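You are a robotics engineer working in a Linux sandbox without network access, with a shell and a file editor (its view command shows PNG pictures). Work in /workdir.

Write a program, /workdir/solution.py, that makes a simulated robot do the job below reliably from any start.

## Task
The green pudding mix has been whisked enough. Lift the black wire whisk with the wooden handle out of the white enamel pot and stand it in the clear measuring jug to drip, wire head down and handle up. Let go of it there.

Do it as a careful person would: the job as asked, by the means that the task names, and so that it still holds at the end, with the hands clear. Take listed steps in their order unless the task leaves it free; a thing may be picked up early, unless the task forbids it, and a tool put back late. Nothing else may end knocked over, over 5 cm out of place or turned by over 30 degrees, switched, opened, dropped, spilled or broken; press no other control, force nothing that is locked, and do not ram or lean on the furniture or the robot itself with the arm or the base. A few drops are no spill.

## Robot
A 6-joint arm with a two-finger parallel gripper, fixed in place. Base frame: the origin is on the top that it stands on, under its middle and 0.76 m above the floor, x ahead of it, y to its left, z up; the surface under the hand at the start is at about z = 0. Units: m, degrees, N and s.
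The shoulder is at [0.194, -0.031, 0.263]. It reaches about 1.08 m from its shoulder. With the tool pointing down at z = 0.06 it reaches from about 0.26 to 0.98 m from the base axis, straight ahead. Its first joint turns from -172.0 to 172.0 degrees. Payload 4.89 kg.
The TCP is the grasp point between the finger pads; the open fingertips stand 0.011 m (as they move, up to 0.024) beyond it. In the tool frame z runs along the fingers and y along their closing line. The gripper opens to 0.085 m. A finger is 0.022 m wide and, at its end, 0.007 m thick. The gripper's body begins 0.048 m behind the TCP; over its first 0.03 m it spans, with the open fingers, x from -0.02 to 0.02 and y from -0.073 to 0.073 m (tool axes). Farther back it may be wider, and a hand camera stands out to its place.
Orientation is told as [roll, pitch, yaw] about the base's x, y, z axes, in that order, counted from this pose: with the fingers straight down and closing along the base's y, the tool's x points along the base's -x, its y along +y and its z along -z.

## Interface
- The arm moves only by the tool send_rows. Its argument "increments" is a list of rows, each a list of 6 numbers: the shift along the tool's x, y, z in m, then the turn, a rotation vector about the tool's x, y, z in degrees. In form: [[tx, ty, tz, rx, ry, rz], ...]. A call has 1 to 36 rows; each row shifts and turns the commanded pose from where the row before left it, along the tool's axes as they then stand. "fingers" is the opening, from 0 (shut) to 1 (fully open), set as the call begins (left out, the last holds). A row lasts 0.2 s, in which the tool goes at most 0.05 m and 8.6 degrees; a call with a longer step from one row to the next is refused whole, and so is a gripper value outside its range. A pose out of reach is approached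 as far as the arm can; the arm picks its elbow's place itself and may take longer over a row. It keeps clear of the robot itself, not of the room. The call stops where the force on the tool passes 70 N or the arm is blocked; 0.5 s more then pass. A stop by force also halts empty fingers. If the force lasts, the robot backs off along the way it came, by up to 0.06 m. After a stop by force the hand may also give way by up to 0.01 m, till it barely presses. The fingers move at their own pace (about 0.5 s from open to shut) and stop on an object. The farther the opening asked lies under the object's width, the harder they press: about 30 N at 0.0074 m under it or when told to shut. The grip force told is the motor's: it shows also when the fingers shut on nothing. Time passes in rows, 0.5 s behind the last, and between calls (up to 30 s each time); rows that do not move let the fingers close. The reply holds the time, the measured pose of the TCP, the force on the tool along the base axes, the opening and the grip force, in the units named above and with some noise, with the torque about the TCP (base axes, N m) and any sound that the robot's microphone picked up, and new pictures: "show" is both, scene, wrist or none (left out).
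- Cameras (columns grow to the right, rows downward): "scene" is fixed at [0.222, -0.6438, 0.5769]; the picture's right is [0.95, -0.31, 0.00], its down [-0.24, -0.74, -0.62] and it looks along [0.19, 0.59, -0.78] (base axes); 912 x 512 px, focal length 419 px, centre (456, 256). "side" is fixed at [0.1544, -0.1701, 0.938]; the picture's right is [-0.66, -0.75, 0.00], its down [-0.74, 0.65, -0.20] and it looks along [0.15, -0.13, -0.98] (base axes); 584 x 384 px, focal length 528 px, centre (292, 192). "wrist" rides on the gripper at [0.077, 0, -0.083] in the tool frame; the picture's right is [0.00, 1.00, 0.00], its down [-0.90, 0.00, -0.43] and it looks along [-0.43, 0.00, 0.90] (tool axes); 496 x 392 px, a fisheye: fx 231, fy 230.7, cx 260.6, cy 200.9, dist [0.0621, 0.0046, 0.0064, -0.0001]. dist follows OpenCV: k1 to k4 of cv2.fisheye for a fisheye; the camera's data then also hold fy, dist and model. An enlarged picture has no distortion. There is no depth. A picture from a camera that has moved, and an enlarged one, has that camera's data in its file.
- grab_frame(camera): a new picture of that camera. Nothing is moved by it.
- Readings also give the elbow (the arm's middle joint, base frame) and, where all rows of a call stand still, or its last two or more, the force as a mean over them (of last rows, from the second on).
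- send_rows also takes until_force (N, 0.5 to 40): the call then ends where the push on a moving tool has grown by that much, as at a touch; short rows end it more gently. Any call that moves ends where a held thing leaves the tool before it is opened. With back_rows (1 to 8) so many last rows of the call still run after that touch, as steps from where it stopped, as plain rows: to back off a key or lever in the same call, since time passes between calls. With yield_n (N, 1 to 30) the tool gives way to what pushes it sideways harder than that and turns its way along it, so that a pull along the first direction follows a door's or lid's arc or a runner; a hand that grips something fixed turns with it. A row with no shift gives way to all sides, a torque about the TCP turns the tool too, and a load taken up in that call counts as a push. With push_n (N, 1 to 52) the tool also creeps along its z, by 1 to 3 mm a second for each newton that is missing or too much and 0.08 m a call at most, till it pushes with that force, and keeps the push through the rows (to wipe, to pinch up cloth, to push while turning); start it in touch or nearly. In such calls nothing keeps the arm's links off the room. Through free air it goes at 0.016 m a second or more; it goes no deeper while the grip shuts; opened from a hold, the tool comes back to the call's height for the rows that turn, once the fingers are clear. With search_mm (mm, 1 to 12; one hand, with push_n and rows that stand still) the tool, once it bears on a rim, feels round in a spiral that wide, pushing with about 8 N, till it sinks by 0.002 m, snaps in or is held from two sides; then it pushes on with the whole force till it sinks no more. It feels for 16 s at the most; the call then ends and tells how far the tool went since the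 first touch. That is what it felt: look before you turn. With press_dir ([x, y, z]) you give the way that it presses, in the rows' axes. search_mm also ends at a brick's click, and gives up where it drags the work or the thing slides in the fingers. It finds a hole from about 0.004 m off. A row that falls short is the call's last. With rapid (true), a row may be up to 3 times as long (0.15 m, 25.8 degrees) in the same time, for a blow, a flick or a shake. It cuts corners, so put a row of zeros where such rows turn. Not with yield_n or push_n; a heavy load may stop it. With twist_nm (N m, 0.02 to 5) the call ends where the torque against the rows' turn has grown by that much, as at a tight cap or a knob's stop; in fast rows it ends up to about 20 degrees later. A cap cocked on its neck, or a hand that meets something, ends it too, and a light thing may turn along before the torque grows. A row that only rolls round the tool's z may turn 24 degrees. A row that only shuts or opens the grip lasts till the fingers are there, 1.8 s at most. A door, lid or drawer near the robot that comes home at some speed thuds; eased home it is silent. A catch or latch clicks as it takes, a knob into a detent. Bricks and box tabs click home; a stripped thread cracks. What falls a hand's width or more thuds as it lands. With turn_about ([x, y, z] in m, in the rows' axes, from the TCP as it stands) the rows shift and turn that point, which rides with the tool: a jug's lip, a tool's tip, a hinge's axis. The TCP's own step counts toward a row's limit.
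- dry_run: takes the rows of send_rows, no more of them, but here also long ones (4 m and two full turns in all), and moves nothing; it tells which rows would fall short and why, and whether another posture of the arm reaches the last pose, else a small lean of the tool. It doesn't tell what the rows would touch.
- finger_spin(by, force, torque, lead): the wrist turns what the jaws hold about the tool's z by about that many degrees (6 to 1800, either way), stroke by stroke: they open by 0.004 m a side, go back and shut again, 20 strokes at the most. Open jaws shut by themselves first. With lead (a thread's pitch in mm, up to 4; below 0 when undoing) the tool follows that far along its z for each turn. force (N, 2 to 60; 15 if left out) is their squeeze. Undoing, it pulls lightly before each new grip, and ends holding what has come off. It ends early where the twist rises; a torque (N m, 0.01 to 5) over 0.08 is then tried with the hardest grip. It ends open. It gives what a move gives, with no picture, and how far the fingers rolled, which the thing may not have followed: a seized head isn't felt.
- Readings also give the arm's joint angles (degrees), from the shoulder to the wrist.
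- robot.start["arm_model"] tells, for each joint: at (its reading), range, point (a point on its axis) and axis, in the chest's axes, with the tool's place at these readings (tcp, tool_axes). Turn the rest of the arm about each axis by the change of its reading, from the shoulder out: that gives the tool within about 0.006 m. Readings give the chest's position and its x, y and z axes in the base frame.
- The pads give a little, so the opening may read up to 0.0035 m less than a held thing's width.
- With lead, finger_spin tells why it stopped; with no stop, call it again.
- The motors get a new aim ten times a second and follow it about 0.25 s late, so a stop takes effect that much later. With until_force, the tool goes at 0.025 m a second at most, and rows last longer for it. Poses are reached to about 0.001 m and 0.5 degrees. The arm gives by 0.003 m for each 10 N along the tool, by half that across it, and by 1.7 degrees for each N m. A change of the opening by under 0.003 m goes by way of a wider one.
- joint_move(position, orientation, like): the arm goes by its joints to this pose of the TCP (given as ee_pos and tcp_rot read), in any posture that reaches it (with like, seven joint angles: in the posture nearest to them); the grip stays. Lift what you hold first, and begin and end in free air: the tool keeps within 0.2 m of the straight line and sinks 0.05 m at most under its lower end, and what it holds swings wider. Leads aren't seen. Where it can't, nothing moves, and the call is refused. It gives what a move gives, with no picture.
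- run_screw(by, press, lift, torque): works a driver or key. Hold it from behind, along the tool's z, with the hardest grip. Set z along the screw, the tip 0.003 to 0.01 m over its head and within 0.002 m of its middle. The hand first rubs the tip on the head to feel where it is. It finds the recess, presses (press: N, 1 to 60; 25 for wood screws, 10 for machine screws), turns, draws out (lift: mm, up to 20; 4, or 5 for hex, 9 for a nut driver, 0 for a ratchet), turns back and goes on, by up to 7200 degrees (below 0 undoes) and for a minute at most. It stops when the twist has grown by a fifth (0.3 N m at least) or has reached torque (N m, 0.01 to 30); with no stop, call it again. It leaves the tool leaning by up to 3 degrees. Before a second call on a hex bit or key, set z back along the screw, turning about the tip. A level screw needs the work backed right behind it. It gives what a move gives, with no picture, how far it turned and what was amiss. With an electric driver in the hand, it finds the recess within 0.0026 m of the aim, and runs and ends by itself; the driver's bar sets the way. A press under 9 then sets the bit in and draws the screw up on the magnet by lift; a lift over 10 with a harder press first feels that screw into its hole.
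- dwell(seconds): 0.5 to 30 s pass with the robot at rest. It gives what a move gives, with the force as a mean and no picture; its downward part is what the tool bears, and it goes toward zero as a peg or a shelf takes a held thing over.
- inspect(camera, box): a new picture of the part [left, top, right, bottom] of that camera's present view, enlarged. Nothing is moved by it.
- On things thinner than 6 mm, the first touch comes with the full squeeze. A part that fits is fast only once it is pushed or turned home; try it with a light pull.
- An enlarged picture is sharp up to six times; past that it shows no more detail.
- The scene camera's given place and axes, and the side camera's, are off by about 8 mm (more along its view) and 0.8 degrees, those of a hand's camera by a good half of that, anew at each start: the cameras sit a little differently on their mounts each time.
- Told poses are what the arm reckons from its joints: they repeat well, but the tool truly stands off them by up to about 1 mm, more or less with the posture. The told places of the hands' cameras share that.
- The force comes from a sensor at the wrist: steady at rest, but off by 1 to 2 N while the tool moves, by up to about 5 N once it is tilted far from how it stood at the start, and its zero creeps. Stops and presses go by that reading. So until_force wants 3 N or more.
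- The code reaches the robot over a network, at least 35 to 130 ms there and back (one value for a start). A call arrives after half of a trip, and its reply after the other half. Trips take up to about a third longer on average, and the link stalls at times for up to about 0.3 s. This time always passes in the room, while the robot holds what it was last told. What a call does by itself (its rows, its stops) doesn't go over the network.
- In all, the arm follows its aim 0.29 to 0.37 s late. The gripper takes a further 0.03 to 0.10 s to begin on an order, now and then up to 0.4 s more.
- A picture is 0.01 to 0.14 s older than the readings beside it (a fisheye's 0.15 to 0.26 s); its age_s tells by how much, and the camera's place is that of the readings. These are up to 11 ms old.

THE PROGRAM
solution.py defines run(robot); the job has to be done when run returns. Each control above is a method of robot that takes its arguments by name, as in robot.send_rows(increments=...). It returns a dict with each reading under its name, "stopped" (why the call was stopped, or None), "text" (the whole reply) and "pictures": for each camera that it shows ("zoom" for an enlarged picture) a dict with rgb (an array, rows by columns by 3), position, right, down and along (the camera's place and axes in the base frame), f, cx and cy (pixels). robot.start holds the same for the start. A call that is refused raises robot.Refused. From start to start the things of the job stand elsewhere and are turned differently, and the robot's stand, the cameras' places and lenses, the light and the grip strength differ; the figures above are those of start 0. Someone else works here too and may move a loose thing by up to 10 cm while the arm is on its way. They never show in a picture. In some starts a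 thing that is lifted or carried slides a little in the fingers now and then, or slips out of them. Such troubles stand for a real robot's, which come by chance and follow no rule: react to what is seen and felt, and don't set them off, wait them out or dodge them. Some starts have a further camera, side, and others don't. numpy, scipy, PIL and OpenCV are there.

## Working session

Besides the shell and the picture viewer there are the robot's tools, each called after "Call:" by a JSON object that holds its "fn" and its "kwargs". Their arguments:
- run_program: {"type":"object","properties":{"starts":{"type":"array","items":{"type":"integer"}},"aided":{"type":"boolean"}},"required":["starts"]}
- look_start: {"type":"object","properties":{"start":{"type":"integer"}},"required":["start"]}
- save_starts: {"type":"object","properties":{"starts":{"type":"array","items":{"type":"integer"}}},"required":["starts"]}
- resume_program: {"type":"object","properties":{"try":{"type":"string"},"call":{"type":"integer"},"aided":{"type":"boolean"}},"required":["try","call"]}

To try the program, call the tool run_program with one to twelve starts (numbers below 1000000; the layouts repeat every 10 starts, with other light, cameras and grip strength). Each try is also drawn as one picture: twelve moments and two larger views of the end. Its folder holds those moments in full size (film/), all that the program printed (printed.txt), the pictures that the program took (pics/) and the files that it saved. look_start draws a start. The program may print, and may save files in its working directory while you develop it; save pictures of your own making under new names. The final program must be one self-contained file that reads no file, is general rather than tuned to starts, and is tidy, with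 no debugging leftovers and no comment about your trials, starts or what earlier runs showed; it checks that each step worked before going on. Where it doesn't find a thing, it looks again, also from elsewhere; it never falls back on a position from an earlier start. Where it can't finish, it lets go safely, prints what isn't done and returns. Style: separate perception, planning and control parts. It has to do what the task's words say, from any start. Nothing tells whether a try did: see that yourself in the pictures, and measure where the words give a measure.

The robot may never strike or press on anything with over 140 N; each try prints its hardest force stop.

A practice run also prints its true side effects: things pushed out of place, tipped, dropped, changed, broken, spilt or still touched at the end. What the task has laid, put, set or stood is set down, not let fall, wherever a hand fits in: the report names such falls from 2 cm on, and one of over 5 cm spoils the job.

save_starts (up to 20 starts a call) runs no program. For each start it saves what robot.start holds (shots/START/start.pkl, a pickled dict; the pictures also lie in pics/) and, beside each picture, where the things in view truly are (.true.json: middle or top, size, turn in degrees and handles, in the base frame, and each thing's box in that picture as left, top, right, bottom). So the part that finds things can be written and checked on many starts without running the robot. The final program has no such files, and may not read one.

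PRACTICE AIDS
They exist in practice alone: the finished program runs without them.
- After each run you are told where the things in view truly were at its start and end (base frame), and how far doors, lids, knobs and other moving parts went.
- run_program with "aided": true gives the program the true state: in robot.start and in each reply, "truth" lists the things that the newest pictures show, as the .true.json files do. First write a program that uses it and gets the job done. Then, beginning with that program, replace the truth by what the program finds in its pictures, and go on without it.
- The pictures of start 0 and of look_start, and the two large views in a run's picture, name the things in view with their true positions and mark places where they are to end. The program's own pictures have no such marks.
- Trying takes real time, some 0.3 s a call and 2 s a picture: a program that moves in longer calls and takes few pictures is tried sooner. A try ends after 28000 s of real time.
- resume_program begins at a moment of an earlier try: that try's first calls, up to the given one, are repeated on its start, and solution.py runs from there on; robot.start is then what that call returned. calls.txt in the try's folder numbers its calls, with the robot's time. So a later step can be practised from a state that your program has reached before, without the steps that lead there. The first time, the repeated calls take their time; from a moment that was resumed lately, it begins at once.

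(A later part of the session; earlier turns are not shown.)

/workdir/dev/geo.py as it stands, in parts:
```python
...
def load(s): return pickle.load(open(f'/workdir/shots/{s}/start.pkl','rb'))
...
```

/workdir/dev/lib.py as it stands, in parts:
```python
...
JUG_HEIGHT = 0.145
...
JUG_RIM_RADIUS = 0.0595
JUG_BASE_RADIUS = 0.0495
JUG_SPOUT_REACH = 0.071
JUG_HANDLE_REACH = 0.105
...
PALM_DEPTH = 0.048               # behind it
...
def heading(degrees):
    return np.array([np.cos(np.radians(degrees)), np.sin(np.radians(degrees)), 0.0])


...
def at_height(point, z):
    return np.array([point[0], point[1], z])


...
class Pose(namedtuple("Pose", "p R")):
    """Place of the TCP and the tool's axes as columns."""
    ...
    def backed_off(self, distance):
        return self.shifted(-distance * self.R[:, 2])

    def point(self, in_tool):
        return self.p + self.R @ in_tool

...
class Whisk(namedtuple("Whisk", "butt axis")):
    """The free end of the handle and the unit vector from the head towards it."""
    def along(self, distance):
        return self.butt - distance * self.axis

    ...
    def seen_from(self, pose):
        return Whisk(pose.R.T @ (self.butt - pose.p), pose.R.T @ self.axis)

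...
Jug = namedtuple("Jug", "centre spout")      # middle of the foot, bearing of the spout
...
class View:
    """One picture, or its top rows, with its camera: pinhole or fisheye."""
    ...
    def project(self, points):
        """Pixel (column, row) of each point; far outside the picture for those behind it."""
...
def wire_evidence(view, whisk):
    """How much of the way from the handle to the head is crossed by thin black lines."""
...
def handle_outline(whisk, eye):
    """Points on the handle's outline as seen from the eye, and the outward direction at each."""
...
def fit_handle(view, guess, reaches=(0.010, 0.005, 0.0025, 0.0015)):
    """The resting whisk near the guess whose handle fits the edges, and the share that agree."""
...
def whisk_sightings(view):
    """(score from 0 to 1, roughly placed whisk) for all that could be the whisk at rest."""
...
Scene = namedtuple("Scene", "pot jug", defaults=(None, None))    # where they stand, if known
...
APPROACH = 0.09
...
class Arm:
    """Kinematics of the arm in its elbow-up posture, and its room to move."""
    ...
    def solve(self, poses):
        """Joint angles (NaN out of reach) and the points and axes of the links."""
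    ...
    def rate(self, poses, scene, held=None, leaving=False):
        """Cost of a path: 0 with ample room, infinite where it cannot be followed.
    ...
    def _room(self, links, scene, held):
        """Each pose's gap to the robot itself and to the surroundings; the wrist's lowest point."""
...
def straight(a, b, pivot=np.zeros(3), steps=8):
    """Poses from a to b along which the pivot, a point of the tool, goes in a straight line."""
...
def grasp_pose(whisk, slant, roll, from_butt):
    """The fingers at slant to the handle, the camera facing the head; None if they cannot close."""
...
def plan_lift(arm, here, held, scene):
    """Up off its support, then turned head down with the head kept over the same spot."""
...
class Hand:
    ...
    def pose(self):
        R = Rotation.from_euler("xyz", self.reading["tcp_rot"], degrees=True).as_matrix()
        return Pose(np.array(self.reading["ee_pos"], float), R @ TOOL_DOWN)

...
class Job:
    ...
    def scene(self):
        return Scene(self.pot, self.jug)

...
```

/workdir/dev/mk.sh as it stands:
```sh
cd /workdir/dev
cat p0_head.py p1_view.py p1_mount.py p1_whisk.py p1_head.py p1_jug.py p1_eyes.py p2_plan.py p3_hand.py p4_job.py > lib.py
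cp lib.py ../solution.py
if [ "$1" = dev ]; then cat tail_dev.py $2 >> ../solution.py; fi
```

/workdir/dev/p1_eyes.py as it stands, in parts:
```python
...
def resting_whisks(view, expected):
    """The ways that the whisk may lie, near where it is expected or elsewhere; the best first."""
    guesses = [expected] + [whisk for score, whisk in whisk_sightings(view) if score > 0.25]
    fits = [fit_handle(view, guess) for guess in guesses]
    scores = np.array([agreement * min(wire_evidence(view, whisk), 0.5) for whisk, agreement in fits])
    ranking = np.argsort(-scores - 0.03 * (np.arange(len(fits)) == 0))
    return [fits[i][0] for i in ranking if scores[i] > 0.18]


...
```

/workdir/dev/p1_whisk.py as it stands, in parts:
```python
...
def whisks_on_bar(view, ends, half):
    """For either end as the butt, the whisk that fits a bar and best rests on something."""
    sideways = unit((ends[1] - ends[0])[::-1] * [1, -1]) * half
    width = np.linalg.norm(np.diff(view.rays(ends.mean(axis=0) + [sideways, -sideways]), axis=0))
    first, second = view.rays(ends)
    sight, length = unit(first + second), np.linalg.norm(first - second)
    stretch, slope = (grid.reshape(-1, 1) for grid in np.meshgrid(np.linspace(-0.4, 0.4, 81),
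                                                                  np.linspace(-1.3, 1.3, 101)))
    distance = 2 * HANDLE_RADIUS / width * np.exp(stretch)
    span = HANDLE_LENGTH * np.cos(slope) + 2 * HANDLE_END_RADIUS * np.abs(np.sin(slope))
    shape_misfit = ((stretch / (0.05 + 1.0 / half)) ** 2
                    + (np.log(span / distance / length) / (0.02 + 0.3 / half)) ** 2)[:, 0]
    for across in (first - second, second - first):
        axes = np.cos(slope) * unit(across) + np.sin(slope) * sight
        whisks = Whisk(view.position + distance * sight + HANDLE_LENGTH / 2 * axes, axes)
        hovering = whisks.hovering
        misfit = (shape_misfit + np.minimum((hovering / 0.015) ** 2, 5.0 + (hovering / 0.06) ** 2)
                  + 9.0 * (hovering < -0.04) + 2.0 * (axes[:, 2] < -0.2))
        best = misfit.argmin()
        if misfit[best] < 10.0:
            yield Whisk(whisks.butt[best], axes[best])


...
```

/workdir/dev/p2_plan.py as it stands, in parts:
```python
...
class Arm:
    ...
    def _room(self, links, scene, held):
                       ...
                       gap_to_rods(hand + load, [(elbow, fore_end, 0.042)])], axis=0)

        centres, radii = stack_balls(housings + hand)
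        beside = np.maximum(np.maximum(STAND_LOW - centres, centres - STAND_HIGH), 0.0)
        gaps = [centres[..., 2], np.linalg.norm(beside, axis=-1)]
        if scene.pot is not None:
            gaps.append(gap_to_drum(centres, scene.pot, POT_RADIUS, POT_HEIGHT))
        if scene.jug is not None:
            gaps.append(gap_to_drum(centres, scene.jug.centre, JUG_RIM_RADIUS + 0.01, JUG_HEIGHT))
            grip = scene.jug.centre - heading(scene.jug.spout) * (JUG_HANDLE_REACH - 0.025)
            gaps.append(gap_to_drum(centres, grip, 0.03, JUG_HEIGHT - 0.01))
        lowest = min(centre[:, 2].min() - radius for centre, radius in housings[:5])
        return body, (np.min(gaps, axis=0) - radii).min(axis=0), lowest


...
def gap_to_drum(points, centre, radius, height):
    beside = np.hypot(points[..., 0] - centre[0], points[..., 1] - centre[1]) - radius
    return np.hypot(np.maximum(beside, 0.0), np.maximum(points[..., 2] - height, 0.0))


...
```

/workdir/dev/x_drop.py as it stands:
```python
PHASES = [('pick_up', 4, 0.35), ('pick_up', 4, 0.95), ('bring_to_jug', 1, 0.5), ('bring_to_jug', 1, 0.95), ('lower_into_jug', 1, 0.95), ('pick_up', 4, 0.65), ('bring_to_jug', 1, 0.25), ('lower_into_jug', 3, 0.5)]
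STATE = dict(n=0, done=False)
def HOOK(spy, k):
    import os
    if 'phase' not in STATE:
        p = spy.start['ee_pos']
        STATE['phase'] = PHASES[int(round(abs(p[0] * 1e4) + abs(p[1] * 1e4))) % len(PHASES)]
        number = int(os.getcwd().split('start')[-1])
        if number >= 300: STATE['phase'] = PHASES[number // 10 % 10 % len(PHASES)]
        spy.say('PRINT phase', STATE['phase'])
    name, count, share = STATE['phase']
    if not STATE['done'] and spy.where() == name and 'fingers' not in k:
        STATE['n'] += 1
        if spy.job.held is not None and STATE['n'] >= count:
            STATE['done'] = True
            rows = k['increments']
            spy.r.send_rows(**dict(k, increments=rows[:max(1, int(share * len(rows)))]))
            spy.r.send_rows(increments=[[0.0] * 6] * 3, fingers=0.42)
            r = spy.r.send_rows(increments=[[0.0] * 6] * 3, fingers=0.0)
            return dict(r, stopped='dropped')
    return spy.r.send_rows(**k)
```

```bash
cd /workdir/dev; cat > t_g1.py <<'E'
import sys,pickle,glob
from lib import *
np.set_printoptions(precision=3,suppress=True,linewidth=200)
for s in sys.argv[1:]:
    fs=sorted(glob.glob(f'/workdir/runs/{s}/*.pkl'),key=lambda f:int(f.split('/')[-1].split('_')[0]))
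    d=pickle.load(open(fs[-1],'rb')); arm=Arm(pickle.load(open(fs[0],'rb'))); st=d['state']
    first=[pickle.load(open(f,'rb'))['state'] for f in fs if 'pick_up' in f][0]
    W=Whisk(*st['whisk']);J=Jug(*st['jug']);sc=Scene(at_height(Whisk(*first['whisk']).along(.226),0),J)
    t=d['known']['whisk']
    print(s,W,W.along(.15),t['centre'],t['yaw'],t['tilt'],W.elevation,sc)
    for slant in (50,57,64,75,85,95):
      for fb in (.025,.06):
        g=grasp_pose(W,slant,0,fb)
        if g is None: print(slant,fb,None); continue
        w=straight(g.backed_off(APPROACH),g,steps=3);q,l=arm.solve(w)
        print(slant,fb,g.p,q[-1].round(),arm._room(l,sc,None),arm.rate(w,sc),plan_lift(arm,g,W.seen_from(g),sc)[0])
E
python3 t_g1.py 013_start200 013_start203 013_start208; grep -v move ../runs/013_start204/dev.log | grep -v "_jug\|fit_load" | cut -c1-190
```

```text
013_start200 Whisk(butt=array([ 0.103, -0.43 ,  0.012]), axis=array([-0.785, -0.614, -0.081])) [ 0.221 -0.338  0.024] [0.231, -0.352, 0.017] -143.0 125 -4.6444189948626615 Scene(pot=array([ 0.35 , -0.011,  0.   ]), jug=Jug(centre=array([ 0.239, -0.433,  0.   ]), spout=87))
50 0.025 [ 0.123 -0.415  0.028] [-113.   35.  116.  111.   70.   22.] (array([-0.038, -0.033, -0.028, -0.02 ]), array([0.079, 0.057, 0.034, 0.016]), np.float64(0.15302328368822926)) inf inf
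50 0.06 [ 0.137 -0.403  0.028] [-112.   34.  119.  113.   69.   23.] (array([-0.034, -0.03 , -0.025, -0.018]), array([0.062, 0.043, 0.021, 0.004]), np.float64(0.15302328368822926)) inf inf
57 0.025 [ 0.123 -0.415  0.029] [-111.   32.  120.  119.   72.   25.] (array([-0.026, -0.026, -0.024, -0.02 ]), array([0.071, 0.046, 0.023, 0.007]), np.float64(0.17338542096784182)) inf 6.659916112800891
57 0.06 [ 0.142 -0.399  0.029] [-110.   31.  123.  121.   71.   26.] (array([-0.016, -0.018, -0.018, -0.015]), array([ 0.049,  0.032,  0.008, -0.007]), np.float64(0.17338542096784182)) inf 7.887152634405272
64 0.025 [ 0.123 -0.415  0.029] [-110.   29.  124.  127.   74.   28.] (array([-0.004, -0.01 , -0.015, -0.015]), array([ 0.062,  0.036,  0.013, -0.001]), np.float64(0.190506842320891)) inf 7.316438589303633
64 0.06 [ 0.15  -0.393  0.029] [-107.   28.  128.  130.   73.   31.] (array([ 0.011,  0.003, -0.003, -0.005]), array([ 0.032,  0.018, -0.003, -0.015]), np.float64(0.190506842320891)) inf 7.316438589303633
75 0.025 [ 0.123 -0.415  0.029] [-107.   26.  130.  140.   79.   33.] (array([ 0.032,  0.018,  0.005, -0.002]), array([ 0.043,  0.021, -0.002, -0.011]), np.float64(0.21026825913851144)) inf 6.657724695382951
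75 0.06 [ 0.15  -0.393  0.029] [-104.   25.  133.  142.   78.   36.] (array([0.048, 0.032, 0.018, 0.009]), array([ 0.013,  0.   , -0.011, -0.018]), np.float64(0.21026825913851144)) inf 5.946771548219923
85 0.025 [ 0.123 -0.415  0.029] [-104.   25.  134.  152.   84.   38.] (array([0.059, 0.039, 0.021, 0.01 ]), array([ 0.025,  0.008, -0.014, -0.016]), np.float64(0.22013801269176386)) inf 5.259690402737997
85 0.06 [ 0.15  -0.393  0.029] [-101.   24.  137.  154.   84.   41.] (array([0.061, 0.052, 0.033, 0.021]), array([ 0.001, -0.015, -0.019, -0.023]), np.float64(0.22013801269176386)) inf 4.582740743765983
95 0.025 [ 0.123 -0.415  0.027] [-100.   26.  138.  164.   90.   42.] (array([0.059, 0.051, 0.031, 0.021]), array([ 0.007, -0.005, -0.018, -0.018]), np.float64(0.2215425662365047)) inf 4.271389829886628
95 0.06 [ 0.15  -0.393  0.027] [-96.  25. 140. 166.  90.  46.] (array([0.061, 0.061, 0.043, 0.033]), array([-0.003, -0.025, -0.025, -0.034]), np.float64(0.22157601866939064)) inf 3.619522176379919
013_start203 Whisk(butt=array([ 0.421, -0.128,  0.012]), axis=array([ 0.077, -0.118, -0.99 ])) [ 0.41 -0.11  0.16] [0.379, -0.101, 0.024] -32.0 4 -81.9150269675238 Scene(pot=array([0.422, 0.077, 0.   ]), jug=Jug(centre=array([ 0.576, -0.213,  0.   ]), spout=-42))
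50 0.025 [ 0.419 -0.125  0.037] [-46.  79.  74.  31.  81.  -6.] (array([0.091, 0.096, 0.101, 0.105]), array([-0.197, -0.181, -0.165, -0.15 ]), np.float64(-0.18587001232498168)) inf 15.276350814964031
50 0.06 [ 0.418 -0.123  0.055] [-46.  77.  76.  31.  81.  -6.] (array([0.091, 0.096, 0.101, 0.105]), array([-0.179, -0.163, -0.147, -0.131]), np.float64(-0.16779077503099177)) inf 14.673709571831033
57 0.025 [ 0.419 -0.125  0.037] [-46.  75.  76.  36.  81.  -4.] (array([0.099, 0.104, 0.109, 0.113]), array([-0.159, -0.146, -0.133, -0.121]), np.float64(-0.1502093020314309)) inf 14.409822332931373
57 0.06 [ 0.417 -0.122  0.061] [-46.  72.  79.  36.  80.  -4.] (array([0.099, 0.104, 0.109, 0.112]), array([-0.135, -0.122, -0.109, -0.097]), np.float64(-0.12599586233317261)) inf 13.602707676322765
64 0.025 [ 0.419 -0.125  0.037] [-47.  71.  79.  42.  80.  -3.] (array([0.107, 0.111, 0.113, 0.115]), array([-0.118, -0.109, -0.1  , -0.09 ]), np.float64(-0.11246308304943012)) inf 13.492617555805532
64 0.06 [ 0.416 -0.121  0.071] [-47.  67.  82.  41.  80.  -3.] (array([0.107, 0.111, 0.113, 0.115]), array([-0.084, -0.074, -0.065, -0.056]), np.float64(-0.07800925303756223)) inf 12.344156555409935
75 0.025 [ 0.419 -0.125  0.037] [-47.  65.  84.  52.  80.  -1.] (array([0.113, 0.115, 0.116, 0.116]), array([-0.051, -0.048, -0.048, -0.04 ]), np.float64(-0.050295527951500316)) inf 12.23199264936801
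75 0.06 [ 0.416 -0.121  0.071] [-47.  61.  87.  50.  80.  -1.] (array([0.113, 0.115, 0.116, 0.117]), array([-0.038, -0.047, -0.047, -0.037]), np.float64(-0.015643407727065545)) inf 11.326921975220182
85 0.025 [ 0.419 -0.125  0.037] [-47.  59.  90.  61.  80.   1.] (array([0.115, 0.115, 0.116, 0.117]), array([-0.035, -0.046, -0.048, -0.04 ]), np.float64(0.002713230900307645)) inf 10.82622563665641
85 0.06 [ 0.416 -0.121  0.071] [-47.  55.  92.  59.  80.   1.] (array([0.115, 0.115, 0.116, 0.117]), array([-0.037, -0.047, -0.047, -0.037]), np.float64(0.037365351124742416)) inf 9.921154962508584
95 0.025 [ 0.419 -0.125  0.037] [-47.  53.  95.  71.  80.   2.] (array([0.115, 0.115, 0.116, 0.116]), array([-0.037, -0.047, -0.048, -0.038]), np.float64(0.04449039906284001)) inf 9.683653364571999
95 0.06 [ 0.416 -0.121  0.071] [-47.  48.  97.  68.  80.   2.] (array([0.115, 0.115, 0.116, 0.116]), array([-0.04 , -0.048, -0.047, -0.036]), np.float64(0.0791425192872748)) inf 8.278582690424173
013_start208 Whisk(butt=array([0.383, 0.092, 0.011]), axis=array([ 0.416, -0.906, -0.081])) [0.321 0.228 0.024] [0.32, 0.227, 0.027] -65.0 26 -4.644418996651993 Scene(pot=array([0.563, 0.307, 0.   ]), jug=Jug(centre=array([0.293, 0.134, 0.   ]), spout=54))
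50 0.025 [0.373 0.115 0.028] [-26.  27. 140. 129.  64.  30.] (array([0.132, 0.133, 0.134, 0.126]), array([ 0.043,  0.023, -0.001, -0.021]), np.float64(0.15304932723380488)) inf 5.565132334931855
50 0.06 [0.365 0.131 0.028] [-24.  27. 141. 131.  63.  32.] (array([0.133, 0.134, 0.129, 0.118]), array([ 0.025,  0.006, -0.011, -0.031]), np.float64(0.15304932723380488)) inf 5.565022425539837
57 0.025 [0.373 0.115 0.029] [-24.  24. 143. 136.  66.  35.] (array([0.13 , 0.131, 0.121, 0.111]), array([ 0.035,  0.018, -0.008, -0.029]), np.float64(0.1734144051475356)) inf 4.886414129835421
57 0.06 [0.362 0.137 0.029] [-21.  24. 144. 139.  65.  38.] (array([0.131, 0.122, 0.11 , 0.101]), array([ 0.012, -0.004, -0.016, -0.035]), np.float64(0.1734144051475356)) inf 4.886186495082146
64 0.025 [0.373 0.115 0.029] [-21.  22. 145. 144.  69.  40.] (array([0.127, 0.117, 0.106, 0.097]), array([ 0.026,  0.012, -0.013, -0.035]), np.float64(0.19053833504734258)) inf 4.315453712517918
64 0.06 [0.358 0.146 0.029] [-17.  21. 147. 147.  68.  44.] (array([0.116, 0.103, 0.092, 0.084]), array([-0.005, -0.019, -0.025, -0.035]), np.float64(0.19053833504734258)) inf 4.3153888317552465
75 0.025 [0.373 0.115 0.029] [-16.  20. 148. 155.  75.  48.] (array([0.107, 0.095, 0.085, 0.079]), array([ 0.01 , -0.004, -0.018, -0.035]), np.float64(0.2103027333167269)) inf 3.6565755561091033
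75 0.06 [0.358 0.146 0.029] [-11.  20. 150. 158.  74.  53.] (array([0.096, 0.084, 0.075, 0.07 ]), array([-0.009, -0.025, -0.028, -0.046]), np.float64(0.2103027333167269)) inf 3.6751546192969
85 0.025 [0.373 0.115 0.029] [-10.  20. 150. 165.  82.  55.] (array([0.09 , 0.079, 0.072, 0.068]), array([-0.002, -0.021, -0.027, -0.036]), np.float64(0.2201741000155698)) inf 3.4301539651611757
85 0.06 [0.358 0.146 0.029] [ -5.  20. 151. 166.  82.  60.] (array([0.084, 0.073, 0.066, 0.063]), array([-0.008, -0.025, -0.037, -0.058]), np.float64(0.2201741000155698)) inf 3.761708373605109
95 0.025 [0.373 0.115 0.027] [ -3.  22. 151. 173.  90.  62.] (array([0.079, 0.07 , 0.064, 0.063]), array([-0.008, -0.025, -0.035, -0.05 ]), np.float64(0.22179079050262707)) inf 3.7182850569238055
95 0.06 [0.358 0.146 0.027] [  3.  22. 151. 173.  90.  68.] (array([0.079, 0.069, 0.064, 0.062]), array([-0.008, -0.025, -0.04 , -0.06 ]), np.float64(0.22186381247983689)) inf 3.7824465026645586
01 mount_offset 0.2s [3.9, -2.7, 4.8]
03 sight_whisk 0.5s ('elev 30.6', [-8.9, 17.7, 10.0], ([0.199, -0.579, 0.083], 113.0, 25))
04 mount_offset 0.3s [3.9, -3.3, 4.8]
04 resting_whisks 0.2s (2, ('elev 25.7', [-0.5, 0.2, 1.8], ([0.199, -0.579, 0.083], 113.0, 25)))
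05 mount_offset 0.5s [3.6, -3.3, 4.8]
09 resting_whisks 0.2s (2, ('elev 25.0', [0.6, -0.3, 0.5], ([0.199, -0.579, 0.083], 113.0, 25)))
12 resting_whisks 0.3s (2, ('elev 25.3', [0.3, -0.2, 1.0], ([0.199, -0.579, 0.083], 113.0, 25)))
13 held_whisk 0.9s ([-27.3, 0.4, -23.4], 'slant 42.5', 'tip', [176.9, 0.3, 199.2], ('elev 47.4', [0.6, -0.3, -3.7]))
13 plan_placing 0.2s Placing(yaw=120, lean_to=80, first_lean=np.float64(21.269034187932395), stand_off=array([ 0.10832885, -0.0191013 ,  0.        ]))
PRINT Setback: the whisk is not in the fingers.
16 sight_whisk 0.3s ('elev -42.9', [3.7, 9.2, 14.5], ([0.178, -0.508, 0.099], 113.0, 41))
17 resting_whisks 0.3s (1, ('elev -47.6', [0.4, 15.7, 23.7], ([0.178, -0.508, 0.099], 113.0, 41)))
22 resting_whisks 0.4s (2, ('elev -46.6', [6.2, 15.4, 21.5], ([0.178, -0.508, 0.099], 113.0, 41)))
25 resting_whisks 0.4s (2, ('elev -47.7', [0.4, 13.6, 23.8], ([0.178, -0.508, 0.099], 113.0, 41)))
25 plan_placing 0.0s None
PRINT Setback: the grip did not suit the jug, so the whisk is back in the pot.
28 sight_whisk 0.3s ('elev -46.5', [3.1, 10.4, 16.3], ([0.171, -0.527, 0.104], 115.0, 69))
29 resting_whisks 0.3s (2, ('elev -44.7', [-2.3, 3.5, 13.3], ([0.171, -0.527, 0.104], 115.0, 69)))
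34 resting_whisks 0.3s (2, ('elev -31.6', [3.9, -16.7, -13.5], ([0.171, -0.527, 0.104], 115.0, 69)))
37 resting_whisks 0.2s (1, ('elev -37.9', [5.8, -9.1, 0.4], ([0.171, -0.527, 0.104], 115.0, 69)))
37 plan_placing 0.0s None
PRINT Setback: the grip did not suit the jug, so the whisk is back in the pot.
40 sight_whisk 0.3s ('elev 28.8', [10.7, 8.3, 8.3], ([0.201, -0.576, 0.082], 111.0, 57))
41 resting_whisks 0.2s (2, ('elev 25.6', [3.1, 0.6, 2.6], ([0.201, -0.576, 0.082], 111.0, 57)))
46 resting_whisks 0.2s (2, ('elev 25.1', [2.5, -0.1, 1.4], ([0.201, -0.576, 0.082], 111.0, 57)))
49 resting_whisks 0.2s (2, ('elev 25.6', [2.2, 0.2, 2.5], ([0.201, -0.576, 0.082], 111.0, 57)))
50 held_whisk 0.8s ([-24.7, 0.2, -25.2], 'slant 40.1', 'tip', [169.7, 0.5, 205.9], ('elev 49.6', [1.8, 0.0, -2.7]))
50 plan_placing 0.2s Placing(yaw=120, lean_to=80, first_lean=np.float64(20.03597947870677), stand_off=array([ 0.10832885, -0.0191013 ,  0.        ]))
51 held_whisk 0.8s ([-17.3, 0.2, -29.3], 'slant 36.8', 'tip', [163.5, 0.2, 212.6], ('elev 73.0', [1.5, 1.1, -2.4]))
52 held_whisk 0.7s ([-17.8, 0.2, -28.9], 'slant 36.8', 'tip', [163.3, 0.5, 212.8], ('elev 89.9', [0.6, 1.6, -2.6]))
53 held_whisk 0.8s ([-17.6, 0.2, -28.9], 'slant 36.7', 'tip', [163.1, 0.3, 213.1], ('elev 90.0', [1.4, 1.7, -2.5]))
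54 held_whisk 0.9s ([-17.7, 0.4, -29.3], 'slant 36.7', 'tip', [162.7, 0.4, 212.9], ('elev 90.0', [1.1, 1.7, -2.3]))
55 resting_whisks 0.2s (2, ('elev 56.8', [2.6, -0.5, -2.3], ([0.067, -0.25, 0.136], 93.0, 79)))
PRINT Done: the whisk stands in the jug, head down, and the hand is clear.
```

```bash
cd /workdir/dev; cat > ed.py <<'E'
def sub(f,a,b):
    s=open(f).read(); assert s.count(a)==1,(f,a,s.count(a)); open(f,'w').write(s.replace(a,b))
def between(f,a,b,new):
    s=open(f).read(); i=s.index(a); j=s.index(b,i) if b else len(s); open(f,'w').write(s[:i]+new+s[j:])
E
python3 - <<'E'
from ed import *
between('p2_plan.py','            gaps.append(gap_to_drum(centres, scene.jug.centre','        lowest = min','''            foot, spout = scene.jug.centre, heading(scene.jug.spout)
            wall = np.interp(centres[..., 2], (0.0, JUG_HEIGHT), (JUG_BASE_RADIUS, JUG_RIM_RADIUS))
            gaps += [gap_to_drum(centres, foot, wall, JUG_HEIGHT),
                     gap_to_drum(centres, foot + (JUG_SPOUT_REACH - 0.025) * spout, 0.025, JUG_HEIGHT),
                     gap_to_drum(centres, foot - (JUG_HANDLE_REACH - 0.025) * spout, 0.025, JUG_HEIGHT)]
''')
sub('p1_whisk.py','+ 9.0 * (hovering < -0.04) + 2.0 * (axes[:, 2] < -0.2))','+ 9.0 * (hovering < -0.04) + np.interp(axes[:, 2], (-0.8, -0.65, -0.3, -0.1), (20, 2, 2, 0)))')
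sub('p1_eyes.py','if scores[i] > 0.18]','if scores[i] > 0.18 and fits[i][0].elevation > -55.0]')
E
sh mk.sh dev x_drop.py; python3 t_g1.py 013_start208 | head -8; grep -v move ../runs/013_start203/dev.log | grep -v "_jug\|fit_load" | cut -c1-190 | sed -n 8,24p; ls ../runs/013_start203/pics | sed -n 14,24p
```

```text
013_start208 Whisk(butt=array([0.383, 0.092, 0.011]), axis=array([ 0.416, -0.906, -0.081])) [0.321 0.228 0.024] [0.32, 0.227, 0.027] -65.0 26 -4.644418996651993 Scene(pot=array([0.563, 0.307, 0.   ]), jug=Jug(centre=array([0.293, 0.134, 0.   ]), spout=54))
50 0.025 [0.373 0.115 0.028] [-26.  27. 140. 129.  64.  30.] (array([0.132, 0.133, 0.134, 0.126]), array([ 0.056,  0.033,  0.008, -0.01 ]), np.float64(0.15304932723380488)) inf 5.565132334931855
50 0.06 [0.365 0.131 0.028] [-24.  27. 141. 131.  63.  32.] (array([0.133, 0.134, 0.129, 0.118]), array([ 0.039,  0.021, -0.004, -0.021]), np.float64(0.15304932723380488)) inf 5.565022425539837
57 0.025 [0.373 0.115 0.029] [-24.  24. 143. 136.  66.  35.] (array([0.13 , 0.131, 0.121, 0.111]), array([ 0.048,  0.025, -0.001, -0.019]), np.float64(0.1734144051475356)) inf 4.886414129835421
57 0.06 [0.362 0.137 0.029] [-21.  24. 144. 139.  65.  38.] (array([0.131, 0.122, 0.11 , 0.101]), array([ 0.025,  0.011, -0.011, -0.028]), np.float64(0.1734144051475356)) inf 4.886186495082146
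64 0.025 [0.373 0.115 0.029] [-21.  22. 145. 144.  69.  40.] (array([0.127, 0.117, 0.106, 0.097]), array([ 0.039,  0.018, -0.008, -0.025]), np.float64(0.19053833504734258)) inf 4.315453712517918
64 0.06 [0.358 0.146 0.029] [-17.  21. 147. 147.  68.  44.] (array([0.116, 0.103, 0.092, 0.084]), array([ 0.006, -0.007, -0.02 , -0.032]), np.float64(0.19053833504734258)) inf 4.3153888317552465
75 0.025 [0.373 0.115 0.029] [-16.  20. 148. 155.  75.  48.] (array([0.107, 0.095, 0.085, 0.079]), array([ 0.019,  0.007, -0.017, -0.029]), np.float64(0.2103027333167269)) inf 3.6565755561091033
12 resting_whisks 0.2s (2, ('elev 25.0', [-0.4, 0.6, 0.5], ([0.448, 0.013, 0.083], -67.0, 25)))
PRINT Setback: the whisk is not in the fingers.
15 sight_whisk 0.6s ('elev -7.8', [4.1, 5.7, 8.0], ([0.379, -0.101, 0.024], -32.0, 4))
16 resting_whisks 0.4s (1, ('elev -81.5', [29.9, -10.2, 136.3], ([0.379, -0.101, 0.024], -32.0, 4)))
PRINT Setback: the arm cannot get at the handle.
23 sight_whisk 0.4s ('elev -7.8', [3.8, 5.9, 8.0], ([0.379, -0.101, 0.024], -32.0, 4))
24 resting_whisks 0.4s (1, ('elev -77.5', [28.0, -8.6, 134.4], ([0.379, -0.101, 0.024], -32.0, 4)))
PRINT Setback: the arm cannot get at the handle.
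31 sight_whisk 0.3s ('elev -7.9', [3.9, 6.0, 7.9], ([0.379, -0.101, 0.024], -32.0, 4))
32 resting_whisks 0.4s (1, ('elev -82.1', [28.2, -8.4, 136.5], ([0.379, -0.101, 0.024], -32.0, 4)))
PRINT Setback: the arm cannot get at the handle.
39 sight_whisk 0.4s ('elev -7.8', [4.1, 5.8, 8.0], ([0.379, -0.101, 0.024], -32.0, 4))
40 resting_whisks 0.4s (1, ('elev -82.1', [29.6, -10.1, 136.5], ([0.379, -0.101, 0.024], -32.0, 4)))
PRINT Setback: the arm cannot get at the handle.
47 sight_whisk 0.4s ('elev -3.7', [5.1, 8.1, 1.9], ([0.379, -0.101, 0.024], -32.0, 4))
48 resting_whisks 0.5s (2, ('elev -83.1', [30.9, -9.8, 136.9], ([0.379, -0.101, 0.024], -32.0, 4)))
PRINT Setback: the arm cannot get at the handle.
006_wrist.png
007_wrist.json
007_wrist.png
009_scene.json
009_scene.png
010_side.json
010_side.png
013_wrist.json
013_wrist.png
017_wrist.json
017_wrist.png
```

```bash
cd /workdir/dev; cat > t_r1.py <<'E'
import sys,pickle,glob
from lib import *
np.set_printoptions(precision=3,suppress=True,linewidth=200)
ims=[]
for f in sys.argv[1:]:
    f=glob.glob('/workdir/runs/'+f+'*.pkl')[0]
    d=pickle.load(open(f,'rb'));st=d['state'];pose=Pose(*st['pose']);pic=d['pictures']['wrist']
    palm=View(pic,st['offset']).project(pose.point([0.022,0,-PALM_DEPTH]));v=View(pic,st['offset'],rows=int(palm[1]))
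    exp=Whisk(*st['whisk']);t=d['known']['whisk']
    gs=[exp]+[w for s,w in whisk_sightings(v) if s>.25]
    k=2;im=cv2.resize(np.asarray(pic['rgb'])[...,::-1].astype(np.uint8),None,fx=k,fy=k,interpolation=cv2.INTER_CUBIC)
    print(f,t['centre'],t['yaw'])
    for g,c in zip(gs,[(0,0,255),(0,255,0),(255,0,0),(255,255,0),(0,255,255)]):
        w,a=fit_handle(v,g);print('  guess %.0f -> %.0f agree %.2f wires %.2f'%(g.elevation,w.elevation,a,wire_evidence(v,w)),1e3*(w.along(.15)-t['centre']))
        for q in np.vstack([v.project(handle_outline(w,v.position)[0]),v.project(w.along(np.linspace(.125,.3,8)[:,None]))]): cv2.circle(im,tuple((q*k).round().astype(int)),1,c,-1)
    ims.append(im)
if len(ims)%2: ims.append(ims[0]*0)
cv2.imwrite('v.png',cv2.resize(np.vstack([np.hstack(ims[i:i+2]) for i in range(0,len(ims),2)]),None,fx=.75,fy=.75,interpolation=cv2.INTER_AREA))
E
python3 t_r1.py 013_start203/16 013_start204/22 013_start200/17 013_start204/34
```

```text
/workdir/runs/013_start203/16_find_whisk_wrist.pkl [0.379, -0.101, 0.024] -32.0
  guess -8 -> -5 agree 0.35 wires 0.50 [-5.049 -9.703  0.105]
  guess -40 -> -20 agree 0.59 wires 0.59 [ 5.063  0.742 38.645]
/workdir/runs/013_start204/22_approach_whisk_wrist.pkl [0.178, -0.508, 0.099] 113.0
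  guess -48 -> -47 agree 0.67 wires 0.71 [ 6.178 15.372 21.519]
  guess -6 -> -5 agree 0.41 wires 0.85 [ -5.017 -32.865 -74.94 ]
/workdir/runs/013_start200/17_find_whisk_wrist.pkl [0.231, -0.352, 0.017] -143.0
  guess 22 -> 23 agree 0.11 wires 0.49 [  21.097 1046.763   62.602]
/workdir/runs/013_start204/34_approach_whisk_wrist.pkl [0.171, -0.527, 0.104] 115.0
  guess -45 -> -32 agree 0.74 wires 0.79 [  3.941 -16.671 -13.468]
  guess -41 -> -49 agree 0.63 wires 0.68 [ 2.186 12.278 20.098]
```

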